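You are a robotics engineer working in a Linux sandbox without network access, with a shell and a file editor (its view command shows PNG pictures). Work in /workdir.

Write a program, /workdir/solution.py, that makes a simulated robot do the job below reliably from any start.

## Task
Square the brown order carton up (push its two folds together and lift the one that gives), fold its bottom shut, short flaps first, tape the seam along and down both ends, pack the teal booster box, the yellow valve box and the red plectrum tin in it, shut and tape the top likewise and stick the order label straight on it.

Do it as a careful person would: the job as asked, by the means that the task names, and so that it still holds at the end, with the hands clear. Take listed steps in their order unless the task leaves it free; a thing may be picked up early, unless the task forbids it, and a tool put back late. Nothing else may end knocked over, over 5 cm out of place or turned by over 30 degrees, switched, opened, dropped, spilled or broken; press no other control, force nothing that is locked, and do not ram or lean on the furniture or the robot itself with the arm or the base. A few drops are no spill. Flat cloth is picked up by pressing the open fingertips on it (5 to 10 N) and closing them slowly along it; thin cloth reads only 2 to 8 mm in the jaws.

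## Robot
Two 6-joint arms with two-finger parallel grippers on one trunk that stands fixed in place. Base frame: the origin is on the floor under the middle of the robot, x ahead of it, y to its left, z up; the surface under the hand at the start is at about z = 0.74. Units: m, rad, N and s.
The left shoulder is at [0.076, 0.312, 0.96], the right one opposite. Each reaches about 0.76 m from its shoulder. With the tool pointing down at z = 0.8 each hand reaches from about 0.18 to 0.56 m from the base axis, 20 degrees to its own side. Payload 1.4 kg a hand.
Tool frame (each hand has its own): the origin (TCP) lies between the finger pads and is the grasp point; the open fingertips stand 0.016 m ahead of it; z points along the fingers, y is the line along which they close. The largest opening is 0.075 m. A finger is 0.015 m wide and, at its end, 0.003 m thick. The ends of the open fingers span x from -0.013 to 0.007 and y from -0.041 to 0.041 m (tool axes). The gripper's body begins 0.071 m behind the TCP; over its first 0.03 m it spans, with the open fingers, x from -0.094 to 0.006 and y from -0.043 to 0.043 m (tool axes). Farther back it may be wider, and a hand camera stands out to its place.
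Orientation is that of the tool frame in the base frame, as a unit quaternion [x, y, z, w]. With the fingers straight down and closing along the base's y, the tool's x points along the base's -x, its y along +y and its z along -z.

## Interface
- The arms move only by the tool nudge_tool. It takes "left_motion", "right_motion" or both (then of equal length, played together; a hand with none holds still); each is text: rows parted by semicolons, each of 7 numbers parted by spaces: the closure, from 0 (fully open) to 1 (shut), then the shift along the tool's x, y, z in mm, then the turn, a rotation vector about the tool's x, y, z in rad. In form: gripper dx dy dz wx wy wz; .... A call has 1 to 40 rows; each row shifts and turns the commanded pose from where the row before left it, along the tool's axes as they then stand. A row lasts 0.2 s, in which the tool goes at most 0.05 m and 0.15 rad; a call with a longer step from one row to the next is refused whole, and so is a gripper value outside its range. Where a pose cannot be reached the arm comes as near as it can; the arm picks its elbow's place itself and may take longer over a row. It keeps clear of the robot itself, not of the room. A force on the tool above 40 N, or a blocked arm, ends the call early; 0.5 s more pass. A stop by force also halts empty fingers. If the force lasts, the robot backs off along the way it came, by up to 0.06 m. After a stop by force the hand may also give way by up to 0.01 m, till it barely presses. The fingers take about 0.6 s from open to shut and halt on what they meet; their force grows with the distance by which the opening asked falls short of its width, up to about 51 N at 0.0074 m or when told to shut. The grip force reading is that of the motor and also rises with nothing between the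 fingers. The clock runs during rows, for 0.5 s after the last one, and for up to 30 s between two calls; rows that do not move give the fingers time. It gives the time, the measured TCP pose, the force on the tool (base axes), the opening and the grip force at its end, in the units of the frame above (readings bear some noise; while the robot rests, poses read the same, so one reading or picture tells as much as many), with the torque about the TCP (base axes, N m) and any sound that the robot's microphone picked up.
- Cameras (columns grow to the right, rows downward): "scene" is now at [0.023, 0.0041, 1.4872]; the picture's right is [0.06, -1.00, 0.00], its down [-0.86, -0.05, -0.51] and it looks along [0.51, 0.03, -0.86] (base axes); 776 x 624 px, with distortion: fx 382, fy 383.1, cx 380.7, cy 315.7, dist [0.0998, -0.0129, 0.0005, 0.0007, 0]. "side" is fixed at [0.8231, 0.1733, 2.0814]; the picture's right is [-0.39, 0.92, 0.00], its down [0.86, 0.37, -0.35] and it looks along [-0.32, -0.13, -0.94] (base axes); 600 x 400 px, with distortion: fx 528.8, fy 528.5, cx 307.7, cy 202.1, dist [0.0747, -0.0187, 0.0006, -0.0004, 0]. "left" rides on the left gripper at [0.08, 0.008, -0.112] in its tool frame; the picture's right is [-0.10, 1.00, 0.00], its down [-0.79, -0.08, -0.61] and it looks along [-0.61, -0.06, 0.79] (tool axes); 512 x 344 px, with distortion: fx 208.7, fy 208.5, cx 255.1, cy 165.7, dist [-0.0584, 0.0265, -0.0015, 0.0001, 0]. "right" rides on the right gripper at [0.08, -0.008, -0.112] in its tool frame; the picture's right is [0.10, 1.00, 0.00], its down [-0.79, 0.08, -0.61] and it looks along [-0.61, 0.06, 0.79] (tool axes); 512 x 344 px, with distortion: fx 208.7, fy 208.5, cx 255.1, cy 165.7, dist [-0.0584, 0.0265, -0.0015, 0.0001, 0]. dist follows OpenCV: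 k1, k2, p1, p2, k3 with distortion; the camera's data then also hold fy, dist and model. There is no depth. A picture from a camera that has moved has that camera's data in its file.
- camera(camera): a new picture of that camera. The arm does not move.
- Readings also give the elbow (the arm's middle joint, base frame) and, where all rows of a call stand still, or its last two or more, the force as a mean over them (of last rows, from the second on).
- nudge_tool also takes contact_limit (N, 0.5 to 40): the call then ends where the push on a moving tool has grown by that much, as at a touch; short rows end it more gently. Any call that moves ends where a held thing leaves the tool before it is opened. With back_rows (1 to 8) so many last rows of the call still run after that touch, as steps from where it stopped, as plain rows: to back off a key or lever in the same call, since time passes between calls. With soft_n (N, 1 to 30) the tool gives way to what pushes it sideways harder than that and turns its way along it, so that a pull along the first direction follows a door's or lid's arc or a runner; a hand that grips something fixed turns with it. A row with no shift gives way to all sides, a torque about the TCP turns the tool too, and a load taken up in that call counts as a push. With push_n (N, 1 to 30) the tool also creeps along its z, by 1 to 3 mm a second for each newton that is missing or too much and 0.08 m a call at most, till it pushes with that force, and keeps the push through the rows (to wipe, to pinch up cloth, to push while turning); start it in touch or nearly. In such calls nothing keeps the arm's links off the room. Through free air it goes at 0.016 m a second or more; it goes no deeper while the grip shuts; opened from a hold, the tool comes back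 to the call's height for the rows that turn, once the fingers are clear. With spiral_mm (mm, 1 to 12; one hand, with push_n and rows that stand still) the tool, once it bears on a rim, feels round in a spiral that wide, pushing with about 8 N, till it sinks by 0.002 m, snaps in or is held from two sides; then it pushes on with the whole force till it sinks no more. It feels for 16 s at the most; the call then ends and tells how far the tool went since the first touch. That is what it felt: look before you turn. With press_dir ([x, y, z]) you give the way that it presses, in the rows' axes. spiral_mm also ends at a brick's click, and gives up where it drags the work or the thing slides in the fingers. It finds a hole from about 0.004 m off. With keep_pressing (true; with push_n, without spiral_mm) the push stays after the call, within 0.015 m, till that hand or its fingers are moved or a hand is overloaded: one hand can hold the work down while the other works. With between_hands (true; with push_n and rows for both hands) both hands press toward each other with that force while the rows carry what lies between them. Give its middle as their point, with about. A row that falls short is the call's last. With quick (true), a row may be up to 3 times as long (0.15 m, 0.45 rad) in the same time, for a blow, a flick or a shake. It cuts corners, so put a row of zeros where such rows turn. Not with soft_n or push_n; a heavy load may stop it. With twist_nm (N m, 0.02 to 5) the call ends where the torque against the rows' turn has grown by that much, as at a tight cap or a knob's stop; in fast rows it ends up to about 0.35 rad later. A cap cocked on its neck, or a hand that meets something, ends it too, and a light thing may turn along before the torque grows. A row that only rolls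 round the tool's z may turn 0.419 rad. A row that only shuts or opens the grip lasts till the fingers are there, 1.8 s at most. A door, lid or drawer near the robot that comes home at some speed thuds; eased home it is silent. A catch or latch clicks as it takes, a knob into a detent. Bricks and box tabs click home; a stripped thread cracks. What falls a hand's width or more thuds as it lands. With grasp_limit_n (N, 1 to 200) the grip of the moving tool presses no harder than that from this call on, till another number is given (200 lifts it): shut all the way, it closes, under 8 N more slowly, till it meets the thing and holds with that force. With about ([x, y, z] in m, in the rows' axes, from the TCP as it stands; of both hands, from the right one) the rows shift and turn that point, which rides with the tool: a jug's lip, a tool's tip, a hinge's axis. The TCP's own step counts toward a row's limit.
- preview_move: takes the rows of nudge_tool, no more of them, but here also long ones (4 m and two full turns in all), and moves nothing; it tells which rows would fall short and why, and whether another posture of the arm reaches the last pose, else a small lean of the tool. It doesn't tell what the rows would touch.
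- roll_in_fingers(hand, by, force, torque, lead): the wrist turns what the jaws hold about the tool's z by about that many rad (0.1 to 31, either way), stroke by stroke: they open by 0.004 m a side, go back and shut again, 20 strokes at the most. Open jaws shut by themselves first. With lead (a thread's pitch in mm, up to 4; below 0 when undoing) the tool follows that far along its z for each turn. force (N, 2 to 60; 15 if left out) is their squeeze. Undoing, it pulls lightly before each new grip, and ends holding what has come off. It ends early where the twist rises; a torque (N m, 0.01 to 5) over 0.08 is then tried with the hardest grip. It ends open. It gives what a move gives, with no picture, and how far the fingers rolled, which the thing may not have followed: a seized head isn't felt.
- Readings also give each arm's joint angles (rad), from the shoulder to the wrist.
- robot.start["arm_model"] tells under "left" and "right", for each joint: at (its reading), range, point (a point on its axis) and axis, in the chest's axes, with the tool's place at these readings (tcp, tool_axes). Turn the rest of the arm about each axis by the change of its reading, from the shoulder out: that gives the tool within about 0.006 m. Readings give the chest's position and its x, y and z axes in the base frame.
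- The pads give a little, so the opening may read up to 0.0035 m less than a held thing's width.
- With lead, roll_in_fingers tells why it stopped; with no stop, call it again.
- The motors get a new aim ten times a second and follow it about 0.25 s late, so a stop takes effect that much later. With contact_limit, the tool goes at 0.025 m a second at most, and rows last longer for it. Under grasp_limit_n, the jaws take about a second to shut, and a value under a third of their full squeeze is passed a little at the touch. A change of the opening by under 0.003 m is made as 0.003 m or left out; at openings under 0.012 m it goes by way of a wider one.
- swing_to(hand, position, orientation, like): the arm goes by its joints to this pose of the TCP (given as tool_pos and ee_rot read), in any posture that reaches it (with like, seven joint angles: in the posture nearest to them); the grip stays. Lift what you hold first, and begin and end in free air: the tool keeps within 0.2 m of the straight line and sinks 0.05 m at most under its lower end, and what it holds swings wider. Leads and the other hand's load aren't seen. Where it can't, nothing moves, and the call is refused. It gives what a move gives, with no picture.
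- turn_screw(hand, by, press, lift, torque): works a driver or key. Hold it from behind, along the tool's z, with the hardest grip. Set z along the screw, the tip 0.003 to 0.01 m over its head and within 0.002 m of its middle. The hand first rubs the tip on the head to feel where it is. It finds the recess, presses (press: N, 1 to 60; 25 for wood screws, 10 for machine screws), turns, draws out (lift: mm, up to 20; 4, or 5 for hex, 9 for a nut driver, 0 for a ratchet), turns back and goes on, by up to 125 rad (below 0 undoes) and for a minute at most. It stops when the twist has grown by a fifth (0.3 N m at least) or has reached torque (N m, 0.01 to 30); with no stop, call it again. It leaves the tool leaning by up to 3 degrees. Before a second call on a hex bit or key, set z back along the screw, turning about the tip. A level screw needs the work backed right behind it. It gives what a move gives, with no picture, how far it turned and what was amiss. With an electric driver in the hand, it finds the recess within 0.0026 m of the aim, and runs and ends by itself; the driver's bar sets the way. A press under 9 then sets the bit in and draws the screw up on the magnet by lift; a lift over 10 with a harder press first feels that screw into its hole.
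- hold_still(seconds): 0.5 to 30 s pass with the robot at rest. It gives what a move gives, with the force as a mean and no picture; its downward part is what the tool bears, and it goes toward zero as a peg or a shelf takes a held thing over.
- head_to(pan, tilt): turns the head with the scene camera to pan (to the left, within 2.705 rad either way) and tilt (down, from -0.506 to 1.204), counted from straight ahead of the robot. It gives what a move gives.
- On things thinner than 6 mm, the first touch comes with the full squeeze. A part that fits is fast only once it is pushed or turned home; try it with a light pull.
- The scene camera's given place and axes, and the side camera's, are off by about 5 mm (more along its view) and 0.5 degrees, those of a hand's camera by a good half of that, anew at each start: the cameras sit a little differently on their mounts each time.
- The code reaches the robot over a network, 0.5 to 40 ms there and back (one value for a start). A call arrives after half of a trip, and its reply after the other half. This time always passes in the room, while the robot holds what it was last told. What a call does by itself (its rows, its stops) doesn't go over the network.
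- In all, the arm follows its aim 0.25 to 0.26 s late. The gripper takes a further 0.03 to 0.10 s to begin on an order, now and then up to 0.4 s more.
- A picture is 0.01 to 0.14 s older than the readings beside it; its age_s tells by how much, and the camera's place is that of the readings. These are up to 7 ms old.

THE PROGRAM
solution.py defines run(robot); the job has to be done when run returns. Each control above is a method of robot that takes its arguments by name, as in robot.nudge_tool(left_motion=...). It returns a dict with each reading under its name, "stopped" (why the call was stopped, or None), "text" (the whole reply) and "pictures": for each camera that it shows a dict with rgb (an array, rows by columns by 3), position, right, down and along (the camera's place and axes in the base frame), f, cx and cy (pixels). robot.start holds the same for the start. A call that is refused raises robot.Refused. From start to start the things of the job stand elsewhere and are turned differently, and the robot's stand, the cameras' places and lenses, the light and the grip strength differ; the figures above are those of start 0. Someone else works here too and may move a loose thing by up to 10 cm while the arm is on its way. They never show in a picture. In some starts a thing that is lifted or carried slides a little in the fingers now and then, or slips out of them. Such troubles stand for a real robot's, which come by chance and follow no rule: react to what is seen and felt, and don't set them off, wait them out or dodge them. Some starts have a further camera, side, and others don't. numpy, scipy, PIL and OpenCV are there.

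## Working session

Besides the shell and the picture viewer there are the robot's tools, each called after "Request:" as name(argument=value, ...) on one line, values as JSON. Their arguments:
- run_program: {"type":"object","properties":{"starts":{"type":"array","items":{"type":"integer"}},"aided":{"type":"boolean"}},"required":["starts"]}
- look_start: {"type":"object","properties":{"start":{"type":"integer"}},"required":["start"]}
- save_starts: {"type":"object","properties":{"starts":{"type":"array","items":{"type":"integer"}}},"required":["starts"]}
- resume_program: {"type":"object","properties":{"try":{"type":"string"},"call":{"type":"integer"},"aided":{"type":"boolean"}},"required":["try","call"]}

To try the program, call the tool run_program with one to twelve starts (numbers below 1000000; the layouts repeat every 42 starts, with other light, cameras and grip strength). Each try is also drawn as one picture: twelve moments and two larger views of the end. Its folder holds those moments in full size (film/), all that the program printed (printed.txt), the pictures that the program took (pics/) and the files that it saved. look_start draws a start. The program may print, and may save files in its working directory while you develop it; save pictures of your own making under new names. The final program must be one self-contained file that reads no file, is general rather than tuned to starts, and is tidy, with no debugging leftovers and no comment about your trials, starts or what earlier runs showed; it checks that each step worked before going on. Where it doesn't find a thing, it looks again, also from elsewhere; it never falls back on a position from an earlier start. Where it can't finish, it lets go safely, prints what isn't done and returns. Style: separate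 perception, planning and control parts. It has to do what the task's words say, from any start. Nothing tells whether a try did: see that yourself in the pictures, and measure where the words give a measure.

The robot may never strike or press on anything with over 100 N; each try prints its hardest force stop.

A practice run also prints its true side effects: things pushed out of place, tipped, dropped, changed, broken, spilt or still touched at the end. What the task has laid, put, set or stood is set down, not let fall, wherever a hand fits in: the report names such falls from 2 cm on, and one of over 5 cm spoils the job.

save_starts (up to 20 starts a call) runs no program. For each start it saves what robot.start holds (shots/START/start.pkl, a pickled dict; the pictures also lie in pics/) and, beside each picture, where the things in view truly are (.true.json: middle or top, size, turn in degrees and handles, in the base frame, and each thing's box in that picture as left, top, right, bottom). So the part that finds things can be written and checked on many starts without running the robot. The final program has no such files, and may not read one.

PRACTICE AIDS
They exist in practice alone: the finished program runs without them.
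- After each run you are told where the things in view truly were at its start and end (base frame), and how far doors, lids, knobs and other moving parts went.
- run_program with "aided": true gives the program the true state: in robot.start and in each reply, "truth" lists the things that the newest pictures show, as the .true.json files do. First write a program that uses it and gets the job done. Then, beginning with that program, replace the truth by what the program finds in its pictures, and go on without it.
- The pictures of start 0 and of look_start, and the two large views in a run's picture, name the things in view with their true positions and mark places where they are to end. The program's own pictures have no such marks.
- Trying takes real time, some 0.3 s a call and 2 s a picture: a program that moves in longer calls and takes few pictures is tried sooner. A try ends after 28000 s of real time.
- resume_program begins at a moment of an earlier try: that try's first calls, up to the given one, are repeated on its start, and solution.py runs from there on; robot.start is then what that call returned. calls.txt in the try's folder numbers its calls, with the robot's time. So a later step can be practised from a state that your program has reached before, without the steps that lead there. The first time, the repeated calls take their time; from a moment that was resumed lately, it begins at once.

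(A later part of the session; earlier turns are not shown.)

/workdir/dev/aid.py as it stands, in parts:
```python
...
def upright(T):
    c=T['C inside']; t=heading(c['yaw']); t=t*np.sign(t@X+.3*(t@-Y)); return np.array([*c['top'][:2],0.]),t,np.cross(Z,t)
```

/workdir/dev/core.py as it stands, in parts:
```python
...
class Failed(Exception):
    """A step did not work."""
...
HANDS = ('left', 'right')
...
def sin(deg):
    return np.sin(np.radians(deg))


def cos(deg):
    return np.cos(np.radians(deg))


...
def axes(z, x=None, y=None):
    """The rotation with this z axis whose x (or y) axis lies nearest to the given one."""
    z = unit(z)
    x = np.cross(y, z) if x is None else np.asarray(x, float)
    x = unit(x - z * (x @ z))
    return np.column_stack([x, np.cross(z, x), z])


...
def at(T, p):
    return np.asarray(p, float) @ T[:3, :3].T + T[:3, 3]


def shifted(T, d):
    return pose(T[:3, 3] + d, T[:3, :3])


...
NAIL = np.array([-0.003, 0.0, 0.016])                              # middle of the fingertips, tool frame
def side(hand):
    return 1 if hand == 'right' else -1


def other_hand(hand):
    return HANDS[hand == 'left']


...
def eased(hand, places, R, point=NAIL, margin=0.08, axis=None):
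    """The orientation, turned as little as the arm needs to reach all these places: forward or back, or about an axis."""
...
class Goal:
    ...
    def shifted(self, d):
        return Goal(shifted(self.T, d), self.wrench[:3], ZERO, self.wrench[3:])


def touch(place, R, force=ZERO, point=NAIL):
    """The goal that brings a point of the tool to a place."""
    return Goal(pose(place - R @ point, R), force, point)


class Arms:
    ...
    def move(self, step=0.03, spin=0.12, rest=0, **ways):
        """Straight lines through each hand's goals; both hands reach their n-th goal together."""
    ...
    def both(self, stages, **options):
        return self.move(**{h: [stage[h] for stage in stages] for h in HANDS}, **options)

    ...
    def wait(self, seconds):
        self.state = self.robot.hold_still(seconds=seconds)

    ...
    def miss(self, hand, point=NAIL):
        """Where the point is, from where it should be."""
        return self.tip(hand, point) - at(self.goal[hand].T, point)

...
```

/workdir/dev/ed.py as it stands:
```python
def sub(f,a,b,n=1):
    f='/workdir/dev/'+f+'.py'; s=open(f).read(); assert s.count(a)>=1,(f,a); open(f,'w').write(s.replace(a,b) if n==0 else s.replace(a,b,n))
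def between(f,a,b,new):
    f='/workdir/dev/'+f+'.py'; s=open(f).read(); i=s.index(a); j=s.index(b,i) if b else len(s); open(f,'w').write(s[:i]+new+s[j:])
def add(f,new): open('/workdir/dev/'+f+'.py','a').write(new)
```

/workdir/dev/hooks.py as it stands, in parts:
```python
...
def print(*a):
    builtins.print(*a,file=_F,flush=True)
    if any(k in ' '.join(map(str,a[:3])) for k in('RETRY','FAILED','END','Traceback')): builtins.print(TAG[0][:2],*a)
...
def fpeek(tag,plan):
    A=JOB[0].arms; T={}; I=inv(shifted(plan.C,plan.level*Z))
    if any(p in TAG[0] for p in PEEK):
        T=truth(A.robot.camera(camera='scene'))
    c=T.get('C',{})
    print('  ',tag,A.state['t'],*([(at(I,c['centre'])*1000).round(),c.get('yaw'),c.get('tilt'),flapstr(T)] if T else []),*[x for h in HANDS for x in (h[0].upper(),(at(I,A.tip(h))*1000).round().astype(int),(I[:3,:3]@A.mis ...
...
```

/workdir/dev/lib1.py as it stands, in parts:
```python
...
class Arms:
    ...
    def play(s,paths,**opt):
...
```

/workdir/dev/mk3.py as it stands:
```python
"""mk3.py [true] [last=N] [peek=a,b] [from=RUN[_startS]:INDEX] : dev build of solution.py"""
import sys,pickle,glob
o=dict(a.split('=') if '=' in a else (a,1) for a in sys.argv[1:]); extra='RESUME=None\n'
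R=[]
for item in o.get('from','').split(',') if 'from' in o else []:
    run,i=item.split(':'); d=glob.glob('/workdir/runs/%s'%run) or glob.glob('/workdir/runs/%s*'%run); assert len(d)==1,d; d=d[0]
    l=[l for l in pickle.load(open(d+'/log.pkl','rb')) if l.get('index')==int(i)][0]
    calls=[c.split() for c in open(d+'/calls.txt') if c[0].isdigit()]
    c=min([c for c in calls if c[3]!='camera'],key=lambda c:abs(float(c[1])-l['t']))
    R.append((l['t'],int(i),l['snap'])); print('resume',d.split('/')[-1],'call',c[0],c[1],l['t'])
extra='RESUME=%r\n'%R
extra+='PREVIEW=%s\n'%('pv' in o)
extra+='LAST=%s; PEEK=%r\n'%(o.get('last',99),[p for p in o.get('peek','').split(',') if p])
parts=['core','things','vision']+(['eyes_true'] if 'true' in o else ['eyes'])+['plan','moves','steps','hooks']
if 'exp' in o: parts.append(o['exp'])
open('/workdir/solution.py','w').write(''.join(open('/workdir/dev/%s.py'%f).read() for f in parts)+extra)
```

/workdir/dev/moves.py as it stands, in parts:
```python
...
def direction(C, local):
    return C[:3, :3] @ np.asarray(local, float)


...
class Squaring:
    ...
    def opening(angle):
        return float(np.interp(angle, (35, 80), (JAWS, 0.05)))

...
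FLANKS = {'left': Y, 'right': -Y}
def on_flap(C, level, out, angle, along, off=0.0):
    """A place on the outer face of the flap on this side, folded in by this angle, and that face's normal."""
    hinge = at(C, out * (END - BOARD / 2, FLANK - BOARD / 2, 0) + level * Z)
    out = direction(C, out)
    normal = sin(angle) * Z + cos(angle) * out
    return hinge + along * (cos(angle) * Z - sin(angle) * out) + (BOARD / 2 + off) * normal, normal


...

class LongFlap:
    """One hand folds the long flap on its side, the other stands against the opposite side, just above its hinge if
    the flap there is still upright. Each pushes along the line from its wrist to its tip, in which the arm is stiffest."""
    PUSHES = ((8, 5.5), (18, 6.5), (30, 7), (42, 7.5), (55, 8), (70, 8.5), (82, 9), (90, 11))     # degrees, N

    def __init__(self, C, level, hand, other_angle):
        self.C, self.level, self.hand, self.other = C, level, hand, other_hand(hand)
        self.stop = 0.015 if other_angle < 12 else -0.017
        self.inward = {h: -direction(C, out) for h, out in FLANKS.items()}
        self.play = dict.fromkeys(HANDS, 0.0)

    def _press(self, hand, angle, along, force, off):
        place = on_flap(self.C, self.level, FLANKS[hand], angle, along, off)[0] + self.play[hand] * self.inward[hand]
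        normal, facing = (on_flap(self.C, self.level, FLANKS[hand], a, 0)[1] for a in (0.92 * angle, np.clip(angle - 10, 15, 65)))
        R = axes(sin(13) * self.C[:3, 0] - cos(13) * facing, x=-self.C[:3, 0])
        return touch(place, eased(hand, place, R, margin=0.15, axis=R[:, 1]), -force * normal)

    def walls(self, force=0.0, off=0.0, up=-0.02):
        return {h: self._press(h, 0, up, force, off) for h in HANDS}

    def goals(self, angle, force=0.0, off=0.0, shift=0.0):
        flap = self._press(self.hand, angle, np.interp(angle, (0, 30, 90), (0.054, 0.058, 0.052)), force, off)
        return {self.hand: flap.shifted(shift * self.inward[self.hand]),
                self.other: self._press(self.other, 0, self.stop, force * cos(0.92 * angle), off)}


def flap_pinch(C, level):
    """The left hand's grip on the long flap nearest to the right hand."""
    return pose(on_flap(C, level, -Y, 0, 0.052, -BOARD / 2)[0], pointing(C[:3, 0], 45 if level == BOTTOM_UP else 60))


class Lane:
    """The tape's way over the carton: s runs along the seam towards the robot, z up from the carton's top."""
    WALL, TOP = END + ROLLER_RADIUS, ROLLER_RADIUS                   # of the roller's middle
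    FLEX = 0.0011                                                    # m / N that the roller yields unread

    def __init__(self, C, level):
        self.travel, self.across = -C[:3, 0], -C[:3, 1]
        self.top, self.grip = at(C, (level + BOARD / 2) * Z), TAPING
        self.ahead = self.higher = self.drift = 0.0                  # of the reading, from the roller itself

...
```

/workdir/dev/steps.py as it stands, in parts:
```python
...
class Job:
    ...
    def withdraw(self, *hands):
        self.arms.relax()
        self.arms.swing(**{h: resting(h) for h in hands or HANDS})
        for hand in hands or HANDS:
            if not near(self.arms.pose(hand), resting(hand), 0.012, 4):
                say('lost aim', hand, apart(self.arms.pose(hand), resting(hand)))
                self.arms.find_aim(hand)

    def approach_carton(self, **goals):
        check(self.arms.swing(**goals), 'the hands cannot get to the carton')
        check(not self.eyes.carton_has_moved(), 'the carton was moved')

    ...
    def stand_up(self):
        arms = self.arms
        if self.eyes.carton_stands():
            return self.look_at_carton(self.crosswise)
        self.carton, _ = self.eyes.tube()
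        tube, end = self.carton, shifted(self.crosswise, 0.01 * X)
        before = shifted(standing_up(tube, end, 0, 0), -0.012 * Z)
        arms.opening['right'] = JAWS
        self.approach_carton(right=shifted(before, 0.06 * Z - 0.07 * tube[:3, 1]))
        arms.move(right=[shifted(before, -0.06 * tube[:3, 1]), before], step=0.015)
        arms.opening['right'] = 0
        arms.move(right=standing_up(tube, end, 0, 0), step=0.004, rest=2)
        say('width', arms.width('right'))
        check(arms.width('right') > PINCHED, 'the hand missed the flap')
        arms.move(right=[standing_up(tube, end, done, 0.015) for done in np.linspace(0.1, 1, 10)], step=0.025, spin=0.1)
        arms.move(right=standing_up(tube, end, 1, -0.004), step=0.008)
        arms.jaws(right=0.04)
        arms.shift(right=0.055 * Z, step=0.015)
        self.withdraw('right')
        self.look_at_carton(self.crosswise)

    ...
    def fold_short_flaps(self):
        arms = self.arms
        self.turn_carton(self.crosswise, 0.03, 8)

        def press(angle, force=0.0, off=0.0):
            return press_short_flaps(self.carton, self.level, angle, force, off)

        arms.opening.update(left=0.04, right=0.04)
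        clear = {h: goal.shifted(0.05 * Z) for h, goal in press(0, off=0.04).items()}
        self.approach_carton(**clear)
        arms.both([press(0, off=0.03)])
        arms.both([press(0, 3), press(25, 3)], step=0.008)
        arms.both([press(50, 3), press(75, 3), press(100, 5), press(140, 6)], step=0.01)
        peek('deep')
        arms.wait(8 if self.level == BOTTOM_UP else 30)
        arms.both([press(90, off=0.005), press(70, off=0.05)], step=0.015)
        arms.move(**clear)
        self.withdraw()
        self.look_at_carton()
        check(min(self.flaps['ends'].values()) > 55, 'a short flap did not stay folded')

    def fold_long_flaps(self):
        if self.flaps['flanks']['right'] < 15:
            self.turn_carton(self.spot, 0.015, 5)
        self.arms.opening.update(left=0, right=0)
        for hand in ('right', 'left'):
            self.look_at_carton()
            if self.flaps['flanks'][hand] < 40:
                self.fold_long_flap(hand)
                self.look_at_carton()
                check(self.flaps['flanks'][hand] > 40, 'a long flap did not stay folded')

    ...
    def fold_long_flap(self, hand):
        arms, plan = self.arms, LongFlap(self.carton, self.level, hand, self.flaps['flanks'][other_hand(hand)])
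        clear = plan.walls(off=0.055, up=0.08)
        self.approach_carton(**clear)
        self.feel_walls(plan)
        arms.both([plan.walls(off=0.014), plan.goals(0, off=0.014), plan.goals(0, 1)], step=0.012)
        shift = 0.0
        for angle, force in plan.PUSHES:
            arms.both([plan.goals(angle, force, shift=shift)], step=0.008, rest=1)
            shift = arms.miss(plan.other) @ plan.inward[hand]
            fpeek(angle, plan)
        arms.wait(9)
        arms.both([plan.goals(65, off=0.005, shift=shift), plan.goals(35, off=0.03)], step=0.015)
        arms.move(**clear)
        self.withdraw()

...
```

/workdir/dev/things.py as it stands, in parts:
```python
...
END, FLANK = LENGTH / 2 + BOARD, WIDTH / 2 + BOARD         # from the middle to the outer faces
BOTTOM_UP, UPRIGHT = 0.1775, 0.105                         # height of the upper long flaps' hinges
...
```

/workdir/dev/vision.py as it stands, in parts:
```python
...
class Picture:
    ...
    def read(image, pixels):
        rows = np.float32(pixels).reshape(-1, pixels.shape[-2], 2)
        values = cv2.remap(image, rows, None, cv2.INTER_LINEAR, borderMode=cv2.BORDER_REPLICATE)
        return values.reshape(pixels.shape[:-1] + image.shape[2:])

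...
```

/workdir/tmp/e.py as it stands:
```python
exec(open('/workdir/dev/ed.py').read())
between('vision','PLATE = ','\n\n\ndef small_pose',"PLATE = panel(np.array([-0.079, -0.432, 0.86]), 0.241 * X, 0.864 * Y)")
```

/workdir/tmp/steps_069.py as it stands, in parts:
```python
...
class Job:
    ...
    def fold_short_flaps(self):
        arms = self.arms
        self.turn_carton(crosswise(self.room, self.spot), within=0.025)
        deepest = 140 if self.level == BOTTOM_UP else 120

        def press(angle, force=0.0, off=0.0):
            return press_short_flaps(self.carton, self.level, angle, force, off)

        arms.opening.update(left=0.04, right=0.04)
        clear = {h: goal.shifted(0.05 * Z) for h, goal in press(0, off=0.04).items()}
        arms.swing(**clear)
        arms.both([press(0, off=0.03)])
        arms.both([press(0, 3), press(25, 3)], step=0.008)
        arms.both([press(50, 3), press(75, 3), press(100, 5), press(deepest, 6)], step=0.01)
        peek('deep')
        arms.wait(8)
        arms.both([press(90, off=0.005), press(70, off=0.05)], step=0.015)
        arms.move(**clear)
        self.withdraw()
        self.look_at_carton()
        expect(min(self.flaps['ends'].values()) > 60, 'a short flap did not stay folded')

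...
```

Request:
resume_program(try="074_start21", call=511, aided=true)

```text
start 21: the program ran to its end; ended at 782 s after 130 calls; force stops 0; side effects: none; picture: runs/076_start21/film.png
truly, at the start (base frame, m): brown order carton middle [0.385, 0.046, 0.742], turned -110.0 degrees; teal booster box middle [0.486, 0.321, 0.765], turned 95.0 degrees; brown order carton inside top [0.343, 0.061, 0.818], turned -110.0 degrees; yellow valve box middle [0.403, 0.314, 0.764], turned 95.0 degrees; red plectrum tin middle [0.321, 0.307, 0.755], turned 95.0 degrees; order label middle [0.603, -0.09, 0.815], turned -109.0 degrees; order tray middle [0.404, 0.314, 0.746], turned 95.0 degrees; cress seedling middle [0.2, -0.62, 0.913], turned 80.0 degrees; brown order carton left bottom flap middle [0.317, 0.108, 0.748], turned to 0.0 degrees (shut 90.0, open 0.0); red tape gun middle [0.446, -0.3, 0.769], turned 0.0 degrees; brown order carton front bottom flap middle [0.302, 0.076, 0.742], turned to 0.0 degrees (shut 90.0, open 0.0); brown order carton left wall middle [0.397, 0.079, 0.748], turned to 2.0 degrees (shut 90.0, open 0.0); brown order carton right top flap middle [0.403, -0.157, 0.744], turned to -0.0 degrees (shut 90.0, open 0.0); brown order carton left top flap middle [0.477, 0.05, 0.748], turned to 0.0 degrees (shut 90.0, open 0.0); brown order carton right wall middle [0.323, -0.128, 0.744], turned to 2.0 degrees (shut 90.0, open 0.0); heated propagator warmth selector middle [0.4, -0.721, 0.894], turned to 0.0 degrees (shut 0.0, open 150.0)
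truly, at the end (base frame, m): brown order carton middle [0.481, -0.044, 0.793], turned -171.0 degrees; teal booster box middle [0.465, 0.079, 0.768], turned -171.0 degrees; yellow valve box middle [0.413, 0.024, 0.767], turned 170.0 degrees; red plectrum tin middle [0.532, 0.036, 0.758], turned -160.0 degrees; order label middle [0.603, -0.09, 0.815], turned -109.0 degrees; cress seedling middle [0.2, -0.62, 0.913], turned 80.0 degrees; order tray middle [0.404, 0.314, 0.746], turned 95.0 degrees; kitchen scale tare button middle [0.494, 0.645, 0.899], slid to -0.0 (shut 0.0, open 0.002); moisture meter middle [-0.131, -0.618, 0.873], turned 170.0 degrees; red tape gun middle [0.47, -0.334, 0.769], turned 51.0 degrees; heated propagator lamp switch middle [0.48, -0.714, 0.885], turned to -0.0 degrees (shut 0.0, open 48.0); brown order carton back top flap middle [0.457, 0.105, 0.881], turned to 4.1 degrees (shut 90.0, open 0.0); heated propagator middle [0.32, -0.86, 1.069], turned 180.0 degrees
truly, parts that move: brown order carton left bottom flap turns from 90 (shut) to 0 (open) degrees: 0 at the start, 0 to 94.1 on the way, 89.7 at the end; brown order carton front bottom flap turns from 90 (shut) to 0 (open) degrees: 0 at the start, 0 to 90.3 on the way, 89.9 at the end; brown order carton left wall turns from 90 (shut) to 0 (open) degrees: 2 at the start, 2 to 92.3 on the way, 90.3 at the end; brown order carton right top flap turns from 90 (shut) to 0 (open) degrees: -0 at the start, -1.5 to 132.2 on the way, 79.8 at the end; brown order carton left top flap turns from 90 (shut) to 0 (open) degrees: 0 at the start, 0 to 130 on the way, 78.3 at the end; brown order carton right wall turns from 90 (shut) to 0 (open) degrees: 2 at the start, 2 to 92.3 on the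 way, 90.3 at the end; heated propagator warmth selector turns from 0 (shut) to 150 (open) degrees: 0 at the start, 0 to 0 on the way, 0 at the end; kitchen scale tare button slides from 0 (shut) to 2 (open) mm: -0 at the start, -0 to -0 on the way, -0 at the end
11    RETRY 740.1 stopped in row 4 (right hand): the arm was blocked; the commanded pose is now the measured one
11    RETRY 758.6 the hands cannot get to the carton
11    RETRY 774.1 the hands cannot get to the carton
11 FAILED 11:folding the long flaps of the top the hands cannot get to the carton
```

```bash
cd /workdir; python3 - <<'EOF'
exec(open('/workdir/dev/ed.py').read())
sub('steps','arms.wait(8 if self.level == BOTTOM_UP else 30)','arms.wait(8)')
between('moves','class LongFlap:','def flap_pinch','''class LongFlap:
    """One hand folds the long flap on its side, the other stands against the opposite side, just above its hinge if
    the flap there is still upright. Each pushes along the line from its wrist to its tip, in which the arm is stiffest.
    The packed boxes keep the near short flap from being creased deeply, so it springs up and would jam the first long
    flap. Then the other hand stands astride the opposite long flap, and its inner finger holds the short one down."""
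    PUSHES = ((8, 5.5), (18, 6.5), (30, 7), (42, 7.5), (55, 8), (70, 8.5), (82, 9), (90, 11))     # degrees, N

    def __init__(self, C, level, hand, other_angle):
        self.C, self.level, self.hand, self.other = C, level, hand, other_hand(hand)
        self.stop = 0.015 if other_angle < 25 else -0.017
        self.astride = level == UPRIGHT and other_angle < 25
        self.openings = {hand: 0, self.other: 0.04 * self.astride}
        self.inward = {h: -direction(C, out) for h, out in FLANKS.items()}
        self.play = dict.fromkeys(HANDS, 0.0)

    def _straddle(self, force, off, up=0.0):
        inward, along = self.inward[self.other], self.C[:3, 0]
        place = at(self.C, (FLANK + min(off, 0.016) - self.play[self.other]) * FLANKS[self.other] + (-0.052, 0, self.level - 0.006 + up))
        R = axes(sin(13) * along + sin(4) * inward - Z, x=-along)
        return touch(place, eased(self.other, place, R, axis=R[:, 1]), force * inward - 1.5 * Z * (not up), NAIL - side(self.other) * 0.02 * Y)

    def _press(self, hand, angle, along, force, off):
        if self.astride and hand == self.other:
            return self._straddle(force, off)
        place = on_flap(self.C, self.level, FLANKS[hand], angle, along, off)[0] + self.play[hand] * self.inward[hand]
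        place -= 0.025 * self.astride * self.C[:3, 0]
        normal, facing = (on_flap(self.C, self.level, FLANKS[hand], a, 0)[1] for a in (0.92 * angle, np.clip(angle - 10, 15, 65)))
        R = axes(sin(13) * self.C[:3, 0] - cos(13) * facing, x=-self.C[:3, 0])
        return touch(place, eased(hand, place, R, margin=0.15, axis=R[:, 1]), -force * normal)

    def clear(self):
        goals = {h: self._press(h, 0, 0.08, 0, 0.055) for h in HANDS}
        return {**goals, self.other: self._straddle(0, 0.016, 0.115)} if self.astride else goals

    def walls(self, force=0.0, off=0.0):
        return {h: self._press(h, 0, -0.02, force, off) for h in HANDS}

    def goals(self, angle, force=0.0, off=0.0, shift=0.0):
        flap = self._press(self.hand, angle, np.interp(angle, (0, 30, 90), (0.054, 0.058, 0.052)), force, off)
        return {self.hand: flap.shifted(shift * self.inward[self.hand]),
                self.other: self._press(self.other, 0, self.stop, force * cos(0.92 * angle), off)}


''')
sub('steps','''        self.arms.opening.update(left=0, right=0)
        for hand in ('right', 'left'):''','''        for hand in ('right', 'left'):''')
sub('steps','''        clear = plan.walls(off=0.055, up=0.08)
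        self.approach_carton(**clear)
        self.feel''','''        arms.opening.update(plan.openings)
        self.approach_carton(**plan.clear())
        self.feel''')
sub('steps','''            fpeek(angle, plan)
''','''            fpeek(angle, plan)
            if np.linalg.norm(arms.miss(hand)) > 0.025:
                arms.both([plan.goals(0, off=0.02), plan.clear()], step=0.015)
                raise Failed('a long flap is stuck')
''')
sub('steps','''step=0.015)
        arms.move(**clear)
        self.withdraw()

    # ---------------------------------------------------------------- the tape gun''','''step=0.015)
        arms.move(**plan.clear())
        self.withdraw()

    # ---------------------------------------------------------------- the tape gun''')
EOF
python3 dev/mk3.py peek=fold,tap,pack from=073_start21:7; grep -h "^   [0-9]* [0-9.]* L \[" runs/07[13]_start*/[pd]*.txt | sed 's/.*L \[[^]]*\] \[\([^]]*\)\].*R \[[^]]*\] \[\([^]]*\)\].*/\1 \2/' | python3 -c "
import sys,numpy as np
a=np.loadtxt(sys.stdin); print(len(a),np.percentile(np.maximum(np.linalg.norm(a[:,:3],axis=1),np.linalg.norm(a[:,3:],axis=1)),[50,90,100]))"
```

```text
resume 073_start21 call 409 480.4 480.4
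80 [ 7.14108518 10.09950494 15.26433752]
```

Request:
resume_program(try="073_start21", call=409, aided=true)

```text
start 21: the program ran to its end; ended at 1117 s after 625 calls; force stops 0; side effects: none; picture: runs/077_start21/film.png
truly, at the start (base frame, m): brown order carton middle [0.385, 0.046, 0.742], turned -110.0 degrees; teal booster box middle [0.486, 0.321, 0.765], turned 95.0 degrees; brown order carton inside top [0.343, 0.061, 0.818], turned -110.0 degrees; yellow valve box middle [0.403, 0.314, 0.764], turned 95.0 degrees; red plectrum tin middle [0.321, 0.307, 0.755], turned 95.0 degrees; order label middle [0.603, -0.09, 0.815], turned -109.0 degrees; order tray middle [0.404, 0.314, 0.746], turned 95.0 degrees; cress seedling middle [0.2, -0.62, 0.913], turned 80.0 degrees; brown order carton left bottom flap middle [0.317, 0.108, 0.748], turned to 0.0 degrees (shut 90.0, open 0.0); red tape gun middle [0.446, -0.3, 0.769], turned 0.0 degrees; brown order carton front bottom flap middle [0.302, 0.076, 0.742], turned to 0.0 degrees (shut 90.0, open 0.0); brown order carton left wall middle [0.397, 0.079, 0.748], turned to 2.0 degrees (shut 90.0, open 0.0); brown order carton right top flap middle [0.403, -0.157, 0.744], turned to -0.0 degrees (shut 90.0, open 0.0); brown order carton left top flap middle [0.477, 0.05, 0.748], turned to 0.0 degrees (shut 90.0, open 0.0); brown order carton right wall middle [0.323, -0.128, 0.744], turned to 2.0 degrees (shut 90.0, open 0.0); heated propagator warmth selector middle [0.4, -0.721, 0.894], turned to 0.0 degrees (shut 0.0, open 150.0)
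truly, at the end (base frame, m): brown order carton middle [0.353, -0.006, 0.792], turned 143.0 degrees; teal booster box middle [0.413, 0.091, 0.768], turned 150.0 degrees; brown order carton inside top [0.399, 0.056, 0.748], turned 143.0 degrees; yellow valve box middle [0.343, 0.044, 0.767], turned 153.0 degrees; red plectrum tin middle [0.428, -0.016, 0.758], turned 146.0 degrees; order label middle [0.603, -0.09, 0.815], turned -109.0 degrees; cress seedling middle [0.2, -0.62, 0.913], turned 80.0 degrees; order tray middle [0.404, 0.314, 0.746], turned 95.0 degrees; kitchen scale tare button middle [0.494, 0.645, 0.899], slid to -0.0 (shut 0.0, open 0.002); moisture meter middle [-0.131, -0.618, 0.873], turned 170.0 degrees; red tape gun middle [0.47, -0.335, 0.769], turned 52.0 degrees; heated propagator lamp switch middle [0.48, -0.714, 0.885], turned to -0.0 degrees (shut 0.0, open 48.0); brown order carton right wall middle [0.312, 0.121, 0.792], turned to 92.3 degrees (shut 90.0, open 0.0); brown order carton right top flap middle [0.341, 0.097, 0.839], turned to 90.0 degrees (shut 90.0, open 0.0); heated propagator middle [0.32, -0.86, 1.069], turned 180.0 degrees; brown order carton back top flap middle [0.427, 0.083, 0.843], turned to 90.3 degrees (shut 90.0, open 0.0)
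truly, parts that move: brown order carton left bottom flap turns from 90 (shut) to 0 (open) degrees: 0 at the start, 0 to 94.1 on the way, 89.7 at the end; brown order carton front bottom flap turns from 90 (shut) to 0 (open) degrees: 0 at the start, 0 to 90.3 on the way, 90 at the end; brown order carton left wall turns from 90 (shut) to 0 (open) degrees: 2 at the start, 2 to 92.3 on the way, 92.3 at the end; brown order carton right top flap turns from 90 (shut) to 0 (open) degrees: -0 at the start, -0.6 to 129.9 on the way, 90 at the end; brown order carton left top flap turns from 90 (shut) to 0 (open) degrees: 0 at the start, -0.1 to 155 on the way, 92.9 at the end; brown order carton right wall turns from 90 (shut) to 0 (open) degrees: 2 at the start, 2 to 92.3 on the way, 92.3 at the end; heated propagator warmth selector turns from 0 (shut) to 150 (open) degrees: 0 at the start, 0 to 0 on the way, 0 at the end; kitchen scale tare button slides from 0 (shut) to 2 (open) mm: -0 at the start, -0 to -0 on the way, -0 at the end
12    RETRY 858.9 the tape gun is stuck
12    RETRY 967.7 the tape gun is stuck
12    RETRY 1080.4 the tape gun is stuck
12 FAILED 12:taping the top the tape gun is stuck
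```

```bash
cd /workdir; ls; wc -l dev/*.py; cat runs/077_start21/detail.txt | tail -120
```

```text
dev
pics
runs
shots
solution.py
start0
tmp
    52 dev/aid.py
   416 dev/core.py
   291 dev/core_v1.py
    88 dev/dry.py
    32 dev/e1.py
    21 dev/e10.py
    14 dev/e11.py
    30 dev/e12.py
    42 dev/e13.py
    18 dev/e14.py
    29 dev/e15.py
    21 dev/e16.py
    34 dev/e17.py
    17 dev/e18.py
    22 dev/e19.py
    36 dev/e2.py
    30 dev/e20.py
    29 dev/e21.py
    19 dev/e22.py
    23 dev/e23.py
    16 dev/e24.py
    21 dev/e25.py
    10 dev/e26.py
    52 dev/e27.py
    25 dev/e28.py
    25 dev/e29.py
    14 dev/e3.py
    32 dev/e30.py
    29 dev/e31.py
    26 dev/e32.py
    17 dev/e33.py
    18 dev/e34.py
    30 dev/e35.py
    42 dev/e36.py
    10 dev/e37.py
    15 dev/e38.py
    22 dev/e39.py
    14 dev/e4.py
    11 dev/e5.py
    22 dev/e6.py
     3 dev/e7.py
    14 dev/e8.py
    18 dev/e9.py
     5 dev/ed.py
   143 dev/eyes.py
    84 dev/eyes_true.py
    16 dev/fric.py
   141 dev/hooks.py
    27 dev/kin.py
    10 dev/lg.py
    10 dev/lg2.py
    14 dev/lg3.py
    89 dev/lib0.py
   173 dev/lib1.py
    22 dev/mk.py
    21 dev/mk2.py
    16 dev/mk3.py
    17 dev/mont.py
   367 dev/moves.py
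   103 dev/plan.py
    46 dev/s1.py
    18 dev/s2.py
    15 dev/s3.py
    10 dev/s4.py
   524 dev/steps.py
    12 dev/stiff.py
    12 dev/stiff2.py
    26 dev/things.py
   419 dev/vision.py
    33 dev/vt.py
    24 dev/x1.py
    28 dev/x2.py
    29 dev/x3.py
  4204 total
   -0.126 -0.014 819.2 [-120    0  -18] 1 F [4.6 0.  1.2] L [ -4   0 -22] true [-127    2  -17] 2 [ 1 77] 144.0 rip
   -0.126 -0.004 820.5 [-123    1  -10] 1 F [1.5 0.1 0.5] L [ -4   0 -22] true [-129    3   -9] 3 [ 1 77] 144.0
   -0.126 0.000 821.5 [-123    1   -7] 1 F [1.5 0.1 0.7] L [ -4   0 -22] true [-129    3   -6] 3 [ 1 77] 144.0
   -0.123 0.004 822.5 [-118   -3    2] 1 F [1.3 0.6 0.4] L [ -4   0 -22] true [-122   -2    2] 2 [ 1 77] 144.0
   -0.121 0.008 823.5 [-113   -2    7] 1 F [ 1.1  0.2 -0.1] L [ -4   0 -22] true [-118   -1    8] 2 [ 1 77] 144.0
   -0.118 0.012 824.5 [-106    0   10] 0 F [ 0.8  0.  -0.4] L [ -4   0 -22] true [-111    0   11] 1 [ 1 77] 144.0
   -0.094 0.012 826.4 [-92   3   7] 3 F [-0.1 -0.7 -5.3] L [ -4   0 -22] true [-95   3   9] 4 [ 1 77] 144.0 rip
   -0.035 0.012 829.2 [-40   3   7] 9 F [ 0.3 -0.8 -6. ] L [ -4   0 -22] true [-41   3   9] 9 [ 1 77] 144.0 rip, rip
   0.005 0.012 840.4 [5 6 7] 24 F [-0.8 -2.2 -7.6] L [ -2   1 -21] true [5 6 9] 25 [ 1 77] 144.0 rip, rip
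   0.035 0.012 843.2 [30  1  8] 39 F [-0.2 -0.8 -6.1] L [ -2   1 -20] true [28  4  9] 40 [ 1 77] 143.0 rip
   0.060 0.012 845.6 [55  0  9] 49 F [ 0.1 -0.6 -5.3] L [ -2   1 -21] true [53  7  9] 50 [ 1 77] 143.0 rip
   > held_gun 845.6 [-4 -4 -2] err [ 2  3 -2] 0.765
   0.075 0.012 847.3 [72 -1  8] 49 F [ 0.  -0.3 -5.6] L [ -2   1 -21] true [71  1 10] 50 [ 1 77] 143.0 rip
   0.090 0.012 848.5 [89 -3  8] 49 F [-0.  -0.  -4.7] L [ -2   1 -21] true [89  0 10] 49 [ 1 77] 143.0 rip
   0.100 0.012 849.7 [100  -1  10] 50 F [-0.7 -1.3 -3.8] L [ -2   1 -21] true [100   1  10] 51 [ 1 77] 143.0
   0.105 0.012 850.7 [102   0  10] 50 F [-0.1 -0.3 -3.7] L [ -2   1 -21] true [102   3  10] 51 [ 1 77] 143.0
  PV 850.7 right hand would fall short: row 1 (row 1: the arm would meet the other arm; short by 0.003 m and 0.0 rad; no clear posture reache
   0.110 0.012 851.8 [102   0  11] 50 F [-0.3 -0.6 -3.6] L [ -2   1 -21] true [102   3  10] 51 [ 1 77] 143.0
  PV 851.8 right hand would fall short: row 1 (row 1: the arm would meet the other arm; short by 0.009 m and 0.017 rad; no clear posture reac
   0.115 0.012 852.8 [102   0  11] 50 F [-0.3 -0.6 -3.6] L [ -2   1 -21] true [102   3  10] 51 [ 1 77] 143.0
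  PV 852.8 right hand would fall short: row 1 (row 1: the arm would meet the other arm; short by 0.014 m and 0.017 rad; no clear posture reac
   0.120 0.012 853.8 [102   0  11] 50 F [-0.3 -0.6 -3.6] L [ -2   1 -21] true [102   3  10] 51 [ 1 77] 143.0
  PV 853.8 right hand would fall short: row 1 (row 1: the arm would meet the other arm; short by 0.019 m and 0.017 rad; no clear posture reac
   0.125 0.012 854.8 [102   0  11] 50 F [-0.4 -0.6 -3.6] L [ -2   1 -21] true [102   3  10] 51 [ 1 77] 143.0
  PV 854.8 right hand would fall short: row 1 (row 1: the arm would meet the other arm; short by 0.024 m and 0.017 rad; no clear posture reac
   0.130 0.012 855.9 [102   0  11] 50 F [-0.4 -0.6 -3.6] L [ -2   1 -21] true [102   3  10] 51 [ 1 77] 143.0
  PV 855.9 right hand would fall short: row 1 (row 1: the arm would meet the other arm; short by 0.029 m and 0.017 rad; no clear posture reac
   0.135 0.012 856.9 [102   0  11] 50 F [-0.4 -0.6 -3.6] L [ -2   1 -21] true [102   4   9] 51 [ 1 77] 143.0
  PV 856.9 right hand would fall short: row 1 (row 1: the arm would meet the other arm; short by 0.034 m and 0.017 rad; no clear posture reac
   0.140 0.012 857.9 [102   0  11] 50 F [-0.4 -0.6 -3.6] L [ -2   1 -21] true [103   2   9] 50 [ 1 77] 143.0
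  PV 857.9 right hand would fall short: row 1 (row 1: the arm would meet the other arm; short by 0.039 m and 0.017 rad; no clear posture reac
   0.145 0.012 858.9 [102   0  11] 50 F [-0.4 -0.7 -3.7] L [ -2   1 -21] true [103   1   9] 51 [ 1 77] 143.0
   RETRY 858.9 the tape gun is stuck
  PV 863.8 right hand would fall short: row 5 (row 5: the arm would meet the other arm; short by 0.014 m and 0.0 rad; no clear posture reache
   > gun 894.6 [ 429 -414  769] 51 err [-1  1  0] -1 1.0
   > carton 894.6 [400  55] -36 108 93 66 21 err [-1  0] 0.7 90 bt=90 rt=90 sup 0.71
   > gun 894.6 [ 428 -414  769] 51 err [-2  1  0] -1 0.999
   > gun_at_hand 905.4 [ 431 -410  764] 55 err [ 1  5 -5] 3 0.999
   width 0.0218
   > held_gun 922.9 [-10   3   2] err [ 1 -1 -4] 0.707
   -0.150 -0.055 926.5 [-147    1  -57] 3 F [-0.1  0.1 -0.4] L [ -7   0 -27] true [-144    4  -53] 4 [ 1 77] 143.0
   -0.126 -0.055 928.3 [-123    5  -67] 1 F [5.9 1.2 1.8] L [ -7   0 -27] true [-128    7  -65] 3 [ 1 77] 143.0 rip
   ahead -0.0043
   -0.126 -0.035 929.7 [-119    2  -46] 1 F [5.6 2.2 3.6] L [ -7   0 -27] true [-129    4  -45] 3 [ 1 77] 143.0 snap, rip
   -0.126 -0.014 931.1 [-120    0  -25] 1 F [4.6 2.1 3.1] L [ -7   0 -27] true [-129    3  -24] 3 [ 1 77] 143.0 rip
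   -0.126 -0.004 932.4 [-123    0  -18] 1 F [1.4 2.6 2.5] L [ -6   0 -27] true [-127    3  -15] 2 [ 1 77] 143.0
   -0.126 0.000 933.4 [-123    1  -15] 1 F [1.5 2.6 2.8] L [ -6   0 -27] true [-127    3  -13] 2 [ 1 77] 143.0
   -0.123 0.004 934.4 [-123    0   -9] 1 F [1.6 2.1 2.1] L [ -6   0 -27] true [-128    1   -8] 3 [ 1 77] 143.0
   -0.121 0.008 935.4 [-118   -4    0] 1 F [1.3 2.3 1.8] L [ -6   0 -27] true [-124   -3    1] 3 [ 1 77] 143.0
   -0.118 0.012 936.5 [-105   -4    7] 0 F [0.5 2.5 1.7] L [ -6   0 -27] true [-109   -4    9] 2 [ 1 77] 143.0
   -0.093 0.012 938.3 [-93  -1   5] 4 F [-0.1  2.2 -3.2] L [ -6   0 -27] true [-96   0  10] 5 [ 1 77] 143.0 rip
   -0.035 0.012 940.9 [-41   2   5] 9 F [ 0.5  2.1 -3.5] L [ -6   0 -27] true [-44   2  10] 11 [ 1 77] 143.0 rip, rip
   0.005 0.012 952.1 [4 4 5] 24 F [ 0.3  1.3 -4.5] L [ -1   1 -20] true [ 1  5 10] 26 [ 1 77] 143.0 rip, rip
   0.035 0.012 955.0 [28  1  7] 39 F [ 1.1  1.4 -5.2] L [ -2   1 -20] true [25  6 10] 41 [ 1 77] 143.0 rip
   0.060 0.012 957.4 [53  2  8] 49 F [ 0.8  1.  -5.8] L [ -1   1 -20] true [50  9 10] 51 [ 1 77] 143.0 rip
   > held_gun 957.4 [-4 -1 -1] err [ 2  4 -2] 0.752
   0.075 0.012 959.1 [68  0  8] 50 F [ 0.7  1.3 -6.6] L [ -1   1 -20] true [67  5 11] 51 [ 1 77] 143.0 rip
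   0.090 0.012 960.3 [85 -1  9] 50 F [ 0.3  1.  -5.8] L [ -1   1 -20] true [85  2 10] 50 [ 1 77] 143.0 rip
  PV 960.3 right hand would fall short: row 1 (row 1: the arm would meet the other arm; short by 0.003 m and 0.017 rad; no clear posture reac
   0.100 0.012 961.6 [86 -1 10] 50 F [ 0.6  1.  -6.3] L [ -1   1 -20] true [85  2 10] 50 [ 1 77] 143.0
  PV 961.6 right hand would fall short: row 1 (row 1: the arm would meet the other arm; short by 0.015 m and 0.035 rad; no clear posture reac
   0.105 0.012 962.6 [86 -1 10] 50 F [ 0.4  0.9 -6. ] L [ -1   1 -20] true [85  2 10] 50 [ 1 77] 143.0
  PV 962.6 right hand would fall short: row 1 (row 1: the arm would meet the other arm; short by 0.02 m and 0.017 rad; no clear posture reach
   0.110 0.012 963.6 [86 -1 10] 50 F [ 0.3  0.9 -5.8] L [ -1   1 -20] true [85  2 10] 50 [ 1 77] 143.0
  PV 963.6 right hand would fall short: row 1 (row 1: the arm would meet the other arm; short by 0.025 m and 0.017 rad; no clear posture reac
   0.115 0.012 964.6 [86 -1 10] 50 F [ 0.3  0.9 -5.8] L [ -1   1 -20] true [85  2 10] 50 [ 1 77] 143.0
  PV 964.6 right hand would fall short: row 1 (row 1: the arm would meet the other arm; short by 0.03 m and 0.017 rad; no clear posture reach
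   0.120 0.012 965.6 [86 -1 10] 50 F [ 0.3  0.9 -5.8] L [ -1   1 -20] true [85  2 10] 50 [ 1 77] 143.0
  PV 965.6 right hand would fall short: row 1 (row 1: the arm would meet the other arm; short by 0.035 m and 0.017 rad; no clear posture reac
   0.125 0.012 966.7 [86 -1 10] 50 F [ 0.3  0.9 -5.8] L [ -1   1 -20] true [85  2 10] 50 [ 1 77] 143.0
  PV 966.7 right hand would fall short: row 1 (row 1: the arm would meet the other arm; short by 0.04 m and 0.017 rad; no clear posture reach
   0.130 0.012 967.7 [86 -1 10] 50 F [ 0.3  0.9 -5.8] L [ -1   1 -20] true [85  2 10] 50 [ 1 77] 143.0
   RETRY 967.7 the tape gun is stuck
  PV 967.7 right hand would fall short: row 1 (row 1: the arm would meet the other arm; short by 0.03 m and 0.035 rad; another posture of the
  PV 972.5 right hand would fall short: row 5 (row 5: the arm would meet the other arm; short by 0.013 m and 0.0 rad; no clear posture reache
   > gun 1004.8 [ 426 -418  769] 51 err [-1  1  0] -1 1.0
   > gun 1004.8 [ 426 -417  769] 51 err [-1  2  0] -1 1.0
   > gun_at_hand 1016.1 [ 429 -414  765] 55 err [ 2  5 -4] 3 0.998
   width 0.0218
   > held_gun 1033.5 [-10   3   4] err [ 2  0 -2] 0.691
   -0.150 -0.055 1037.2 [-147    2  -56] 3 F [-0.1 -0.5 -1. ] L [ -7   0 -27] true [-145    4  -54] 3 [ 1 77] 143.0
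   -0.126 -0.055 1039.0 [-123    5  -68] 1 F [5.9 1.2 1.7] L [ -7   0 -27] true [-127    9  -66] 3 [ 1 77] 143.0 rip
   ahead -0.0037
   -0.126 -0.035 1040.5 [-119    2  -46] 1 F [5.6 2.1 3.2] L [ -6   0 -27] true [-128    4  -46] 2 [ 1 77] 143.0 snap, rip
   -0.126 -0.014 1041.9 [-120    0  -24] 1 F [4.6 1.7 2.6] L [ -6   0 -27] true [-128    3  -24] 2 [ 1 77] 143.0 rip
   -0.126 -0.004 1043.1 [-123    1  -18] 1 F [1.4 2.6 2.5] L [ -7   0 -27] true [-128    2  -17] 2 [ 1 77] 143.0
   -0.126 0.000 1044.1 [-123    1  -14] 1 F [1.5 2.2 2.2] L [ -7   0 -27] true [-128    3  -14] 2 [ 1 77] 143.0
   -0.123 0.004 1045.2 [-122    1  -13] 1 F [1.6 2.6 2.8] L [ -7   0 -27] true [-128    3  -12] 3 [ 1 77] 143.0
   -0.121 0.008 1046.2 [-122   -2   -4] 2 F [1.7 2.1 1.9] L [ -7   0 -27] true [-127   -1   -4] 3 [ 1 77] 143.0
   -0.118 0.012 1047.2 [-116   -4    4] 2 F [1.4 2.4 1.9] L [ -7   0 -27] true [-120   -4    5] 2 [ 1 77] 143.0
   -0.116 0.016 1048.3 [-99  -4   9] 0 F [0.2 3.  1.9] L [ -6   0 -27] true [-103   -4    9] 1 [ 1 77] 143.0
   -0.087 0.012 1050.2 [-86   0   6] 4 F [-0.2  1.4 -4.2] L [ -6   0 -27] true [-90   1   9] 5 [ 1 77] 143.0 rip
   -0.035 0.012 1052.8 [-42  -1   6] 9 F [ 0.5  2.5 -3.4] L [ -6   0 -27] true [-45  -2  10] 10 [ 1 77] 143.0 rip
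   0.005 0.012 1063.8 [5 5 7] 24 F [ 0.1  0.7 -5.5] L [ -1   0 -19] true [3 6 9] 25 [ 1 77] 143.0 rip, rip
   0.035 0.012 1066.6 [30  3  8] 39 F [ 0.7  1.1 -5.4] L [ -1   0 -19] true [27  8 10] 40 [ 1 77] 143.0 rip
   0.060 0.012 1069.1 [55  2  9] 49 F [ 0.4  0.6 -5.9] L [ -1   0 -19] true [51  7  9] 50 [ 1 77] 143.0 rip
   > held_gun 1069.1 [-3 -3  0] err [ 1  1 -1] 0.746
   0.075 0.012 1070.8 [68  1  9] 50 F [ 0.7  1.2 -6.4] L [ -1   0 -19] true [69  3  9] 49 [ 1 77] 143.0 rip
   0.090 0.012 1072.0 [87 -1 10] 50 F [-0.1  0.4 -6. ] L [ -1   0 -19] true [86  2 10] 50 [ 1 77] 143.0 rip
  PV 1072.0 right hand would fall short: row 2 (row 2: the arm would meet the other arm; short by 0.003 m and 0.017 rad; no clear posture reac
   0.100 0.012 1073.2 [91  0 10] 50 F [-0.1  0.3 -5.6] L [ -1   0 -19] true [93  1  9] 50 [ 1 77] 143.0
  PV 1073.2 right hand would fall short: row 1 (row 1: the arm would meet the other arm; short by 0.008 m and 0.017 rad; no clear posture reac
   0.105 0.012 1074.2 [91  0 10] 50 F [-0.2  0.2 -5.4] L [ -1   0 -19] true [93  1  9] 50 [ 1 77] 143.0
  PV 1074.2 right hand would fall short: row 1 (row 1: the arm would meet the other arm; short by 0.013 m and 0.0 rad; no clear posture reache
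   0.110 0.012 1075.3 [91  0 10] 50 F [-0.4  0.1 -5.2] L [ -1   0 -19] true [91  1 10] 50 [ 1 77] 143.0
  PV 1075.3 right hand would fall short: row 1 (row 1: the arm would meet the other arm; short by 0.019 m and 0.017 rad; no clear posture reac
   0.115 0.012 1076.3 [91  0 10] 50 F [-0.4  0.1 -5.2] L [ -1   0 -19] true [91  1 10] 50 [ 1 77] 143.0
  PV 1076.3 right hand would fall short: row 1 (row 1: the arm would meet the other arm; short by 0.023 m and 0.017 rad; no clear posture reac
   0.120 0.012 1077.3 [91  0 10] 50 F [-0.4  0.1 -5.2] L [ -1   0 -20] true [91  1 10] 50 [ 1 77] 143.0
  PV 1077.3 right hand would fall short: row 1 (row 1: the arm would meet the other arm; short by 0.029 m and 0.017 rad; no clear posture reac
   0.125 0.012 1078.3 [91  0 10] 50 F [-0.4  0.1 -5.2] L [ -1   0 -20] true [91  1 10] 50 [ 1 77] 143.0
  PV 1078.3 right hand would fall short: row 1 (row 1: the arm would meet the other arm; short by 0.033 m and 0.017 rad; no clear posture reac
   0.130 0.012 1079.3 [91  0 10] 50 F [-0.5 -0.1 -5.2] L [ -1   0 -20] true [91  1 10] 50 [ 1 77] 143.0
  PV 1079.3 right hand would fall short: row 1 (row 1: the arm would meet the other arm; short by 0.039 m and 0.017 rad; no clear posture reac
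   0.135 0.012 1080.4 [92  0 10] 50 F [-0.5 -0.1 -5.2] L [ -1   0 -20] true [92  2  9] 50 [ 1 77] 143.0
   RETRY 1080.4 the tape gun is stuck
  PV 1080.4 right hand would fall short: row 1 (row 1: the arm would meet the other arm; short by 0.028 m and 0.035 rad; another posture of th
  PV 1085.3 right hand would fall short: row 6 (row 6: the arm would meet the other arm; short by 0.018 m and 0.0 rad; no clear posture reache
   > gun 1117.2 [ 425 -418  769] 51 err [-1  1  0] -1 1.0
FAILED 12:taping the top the tape gun is stuck
```

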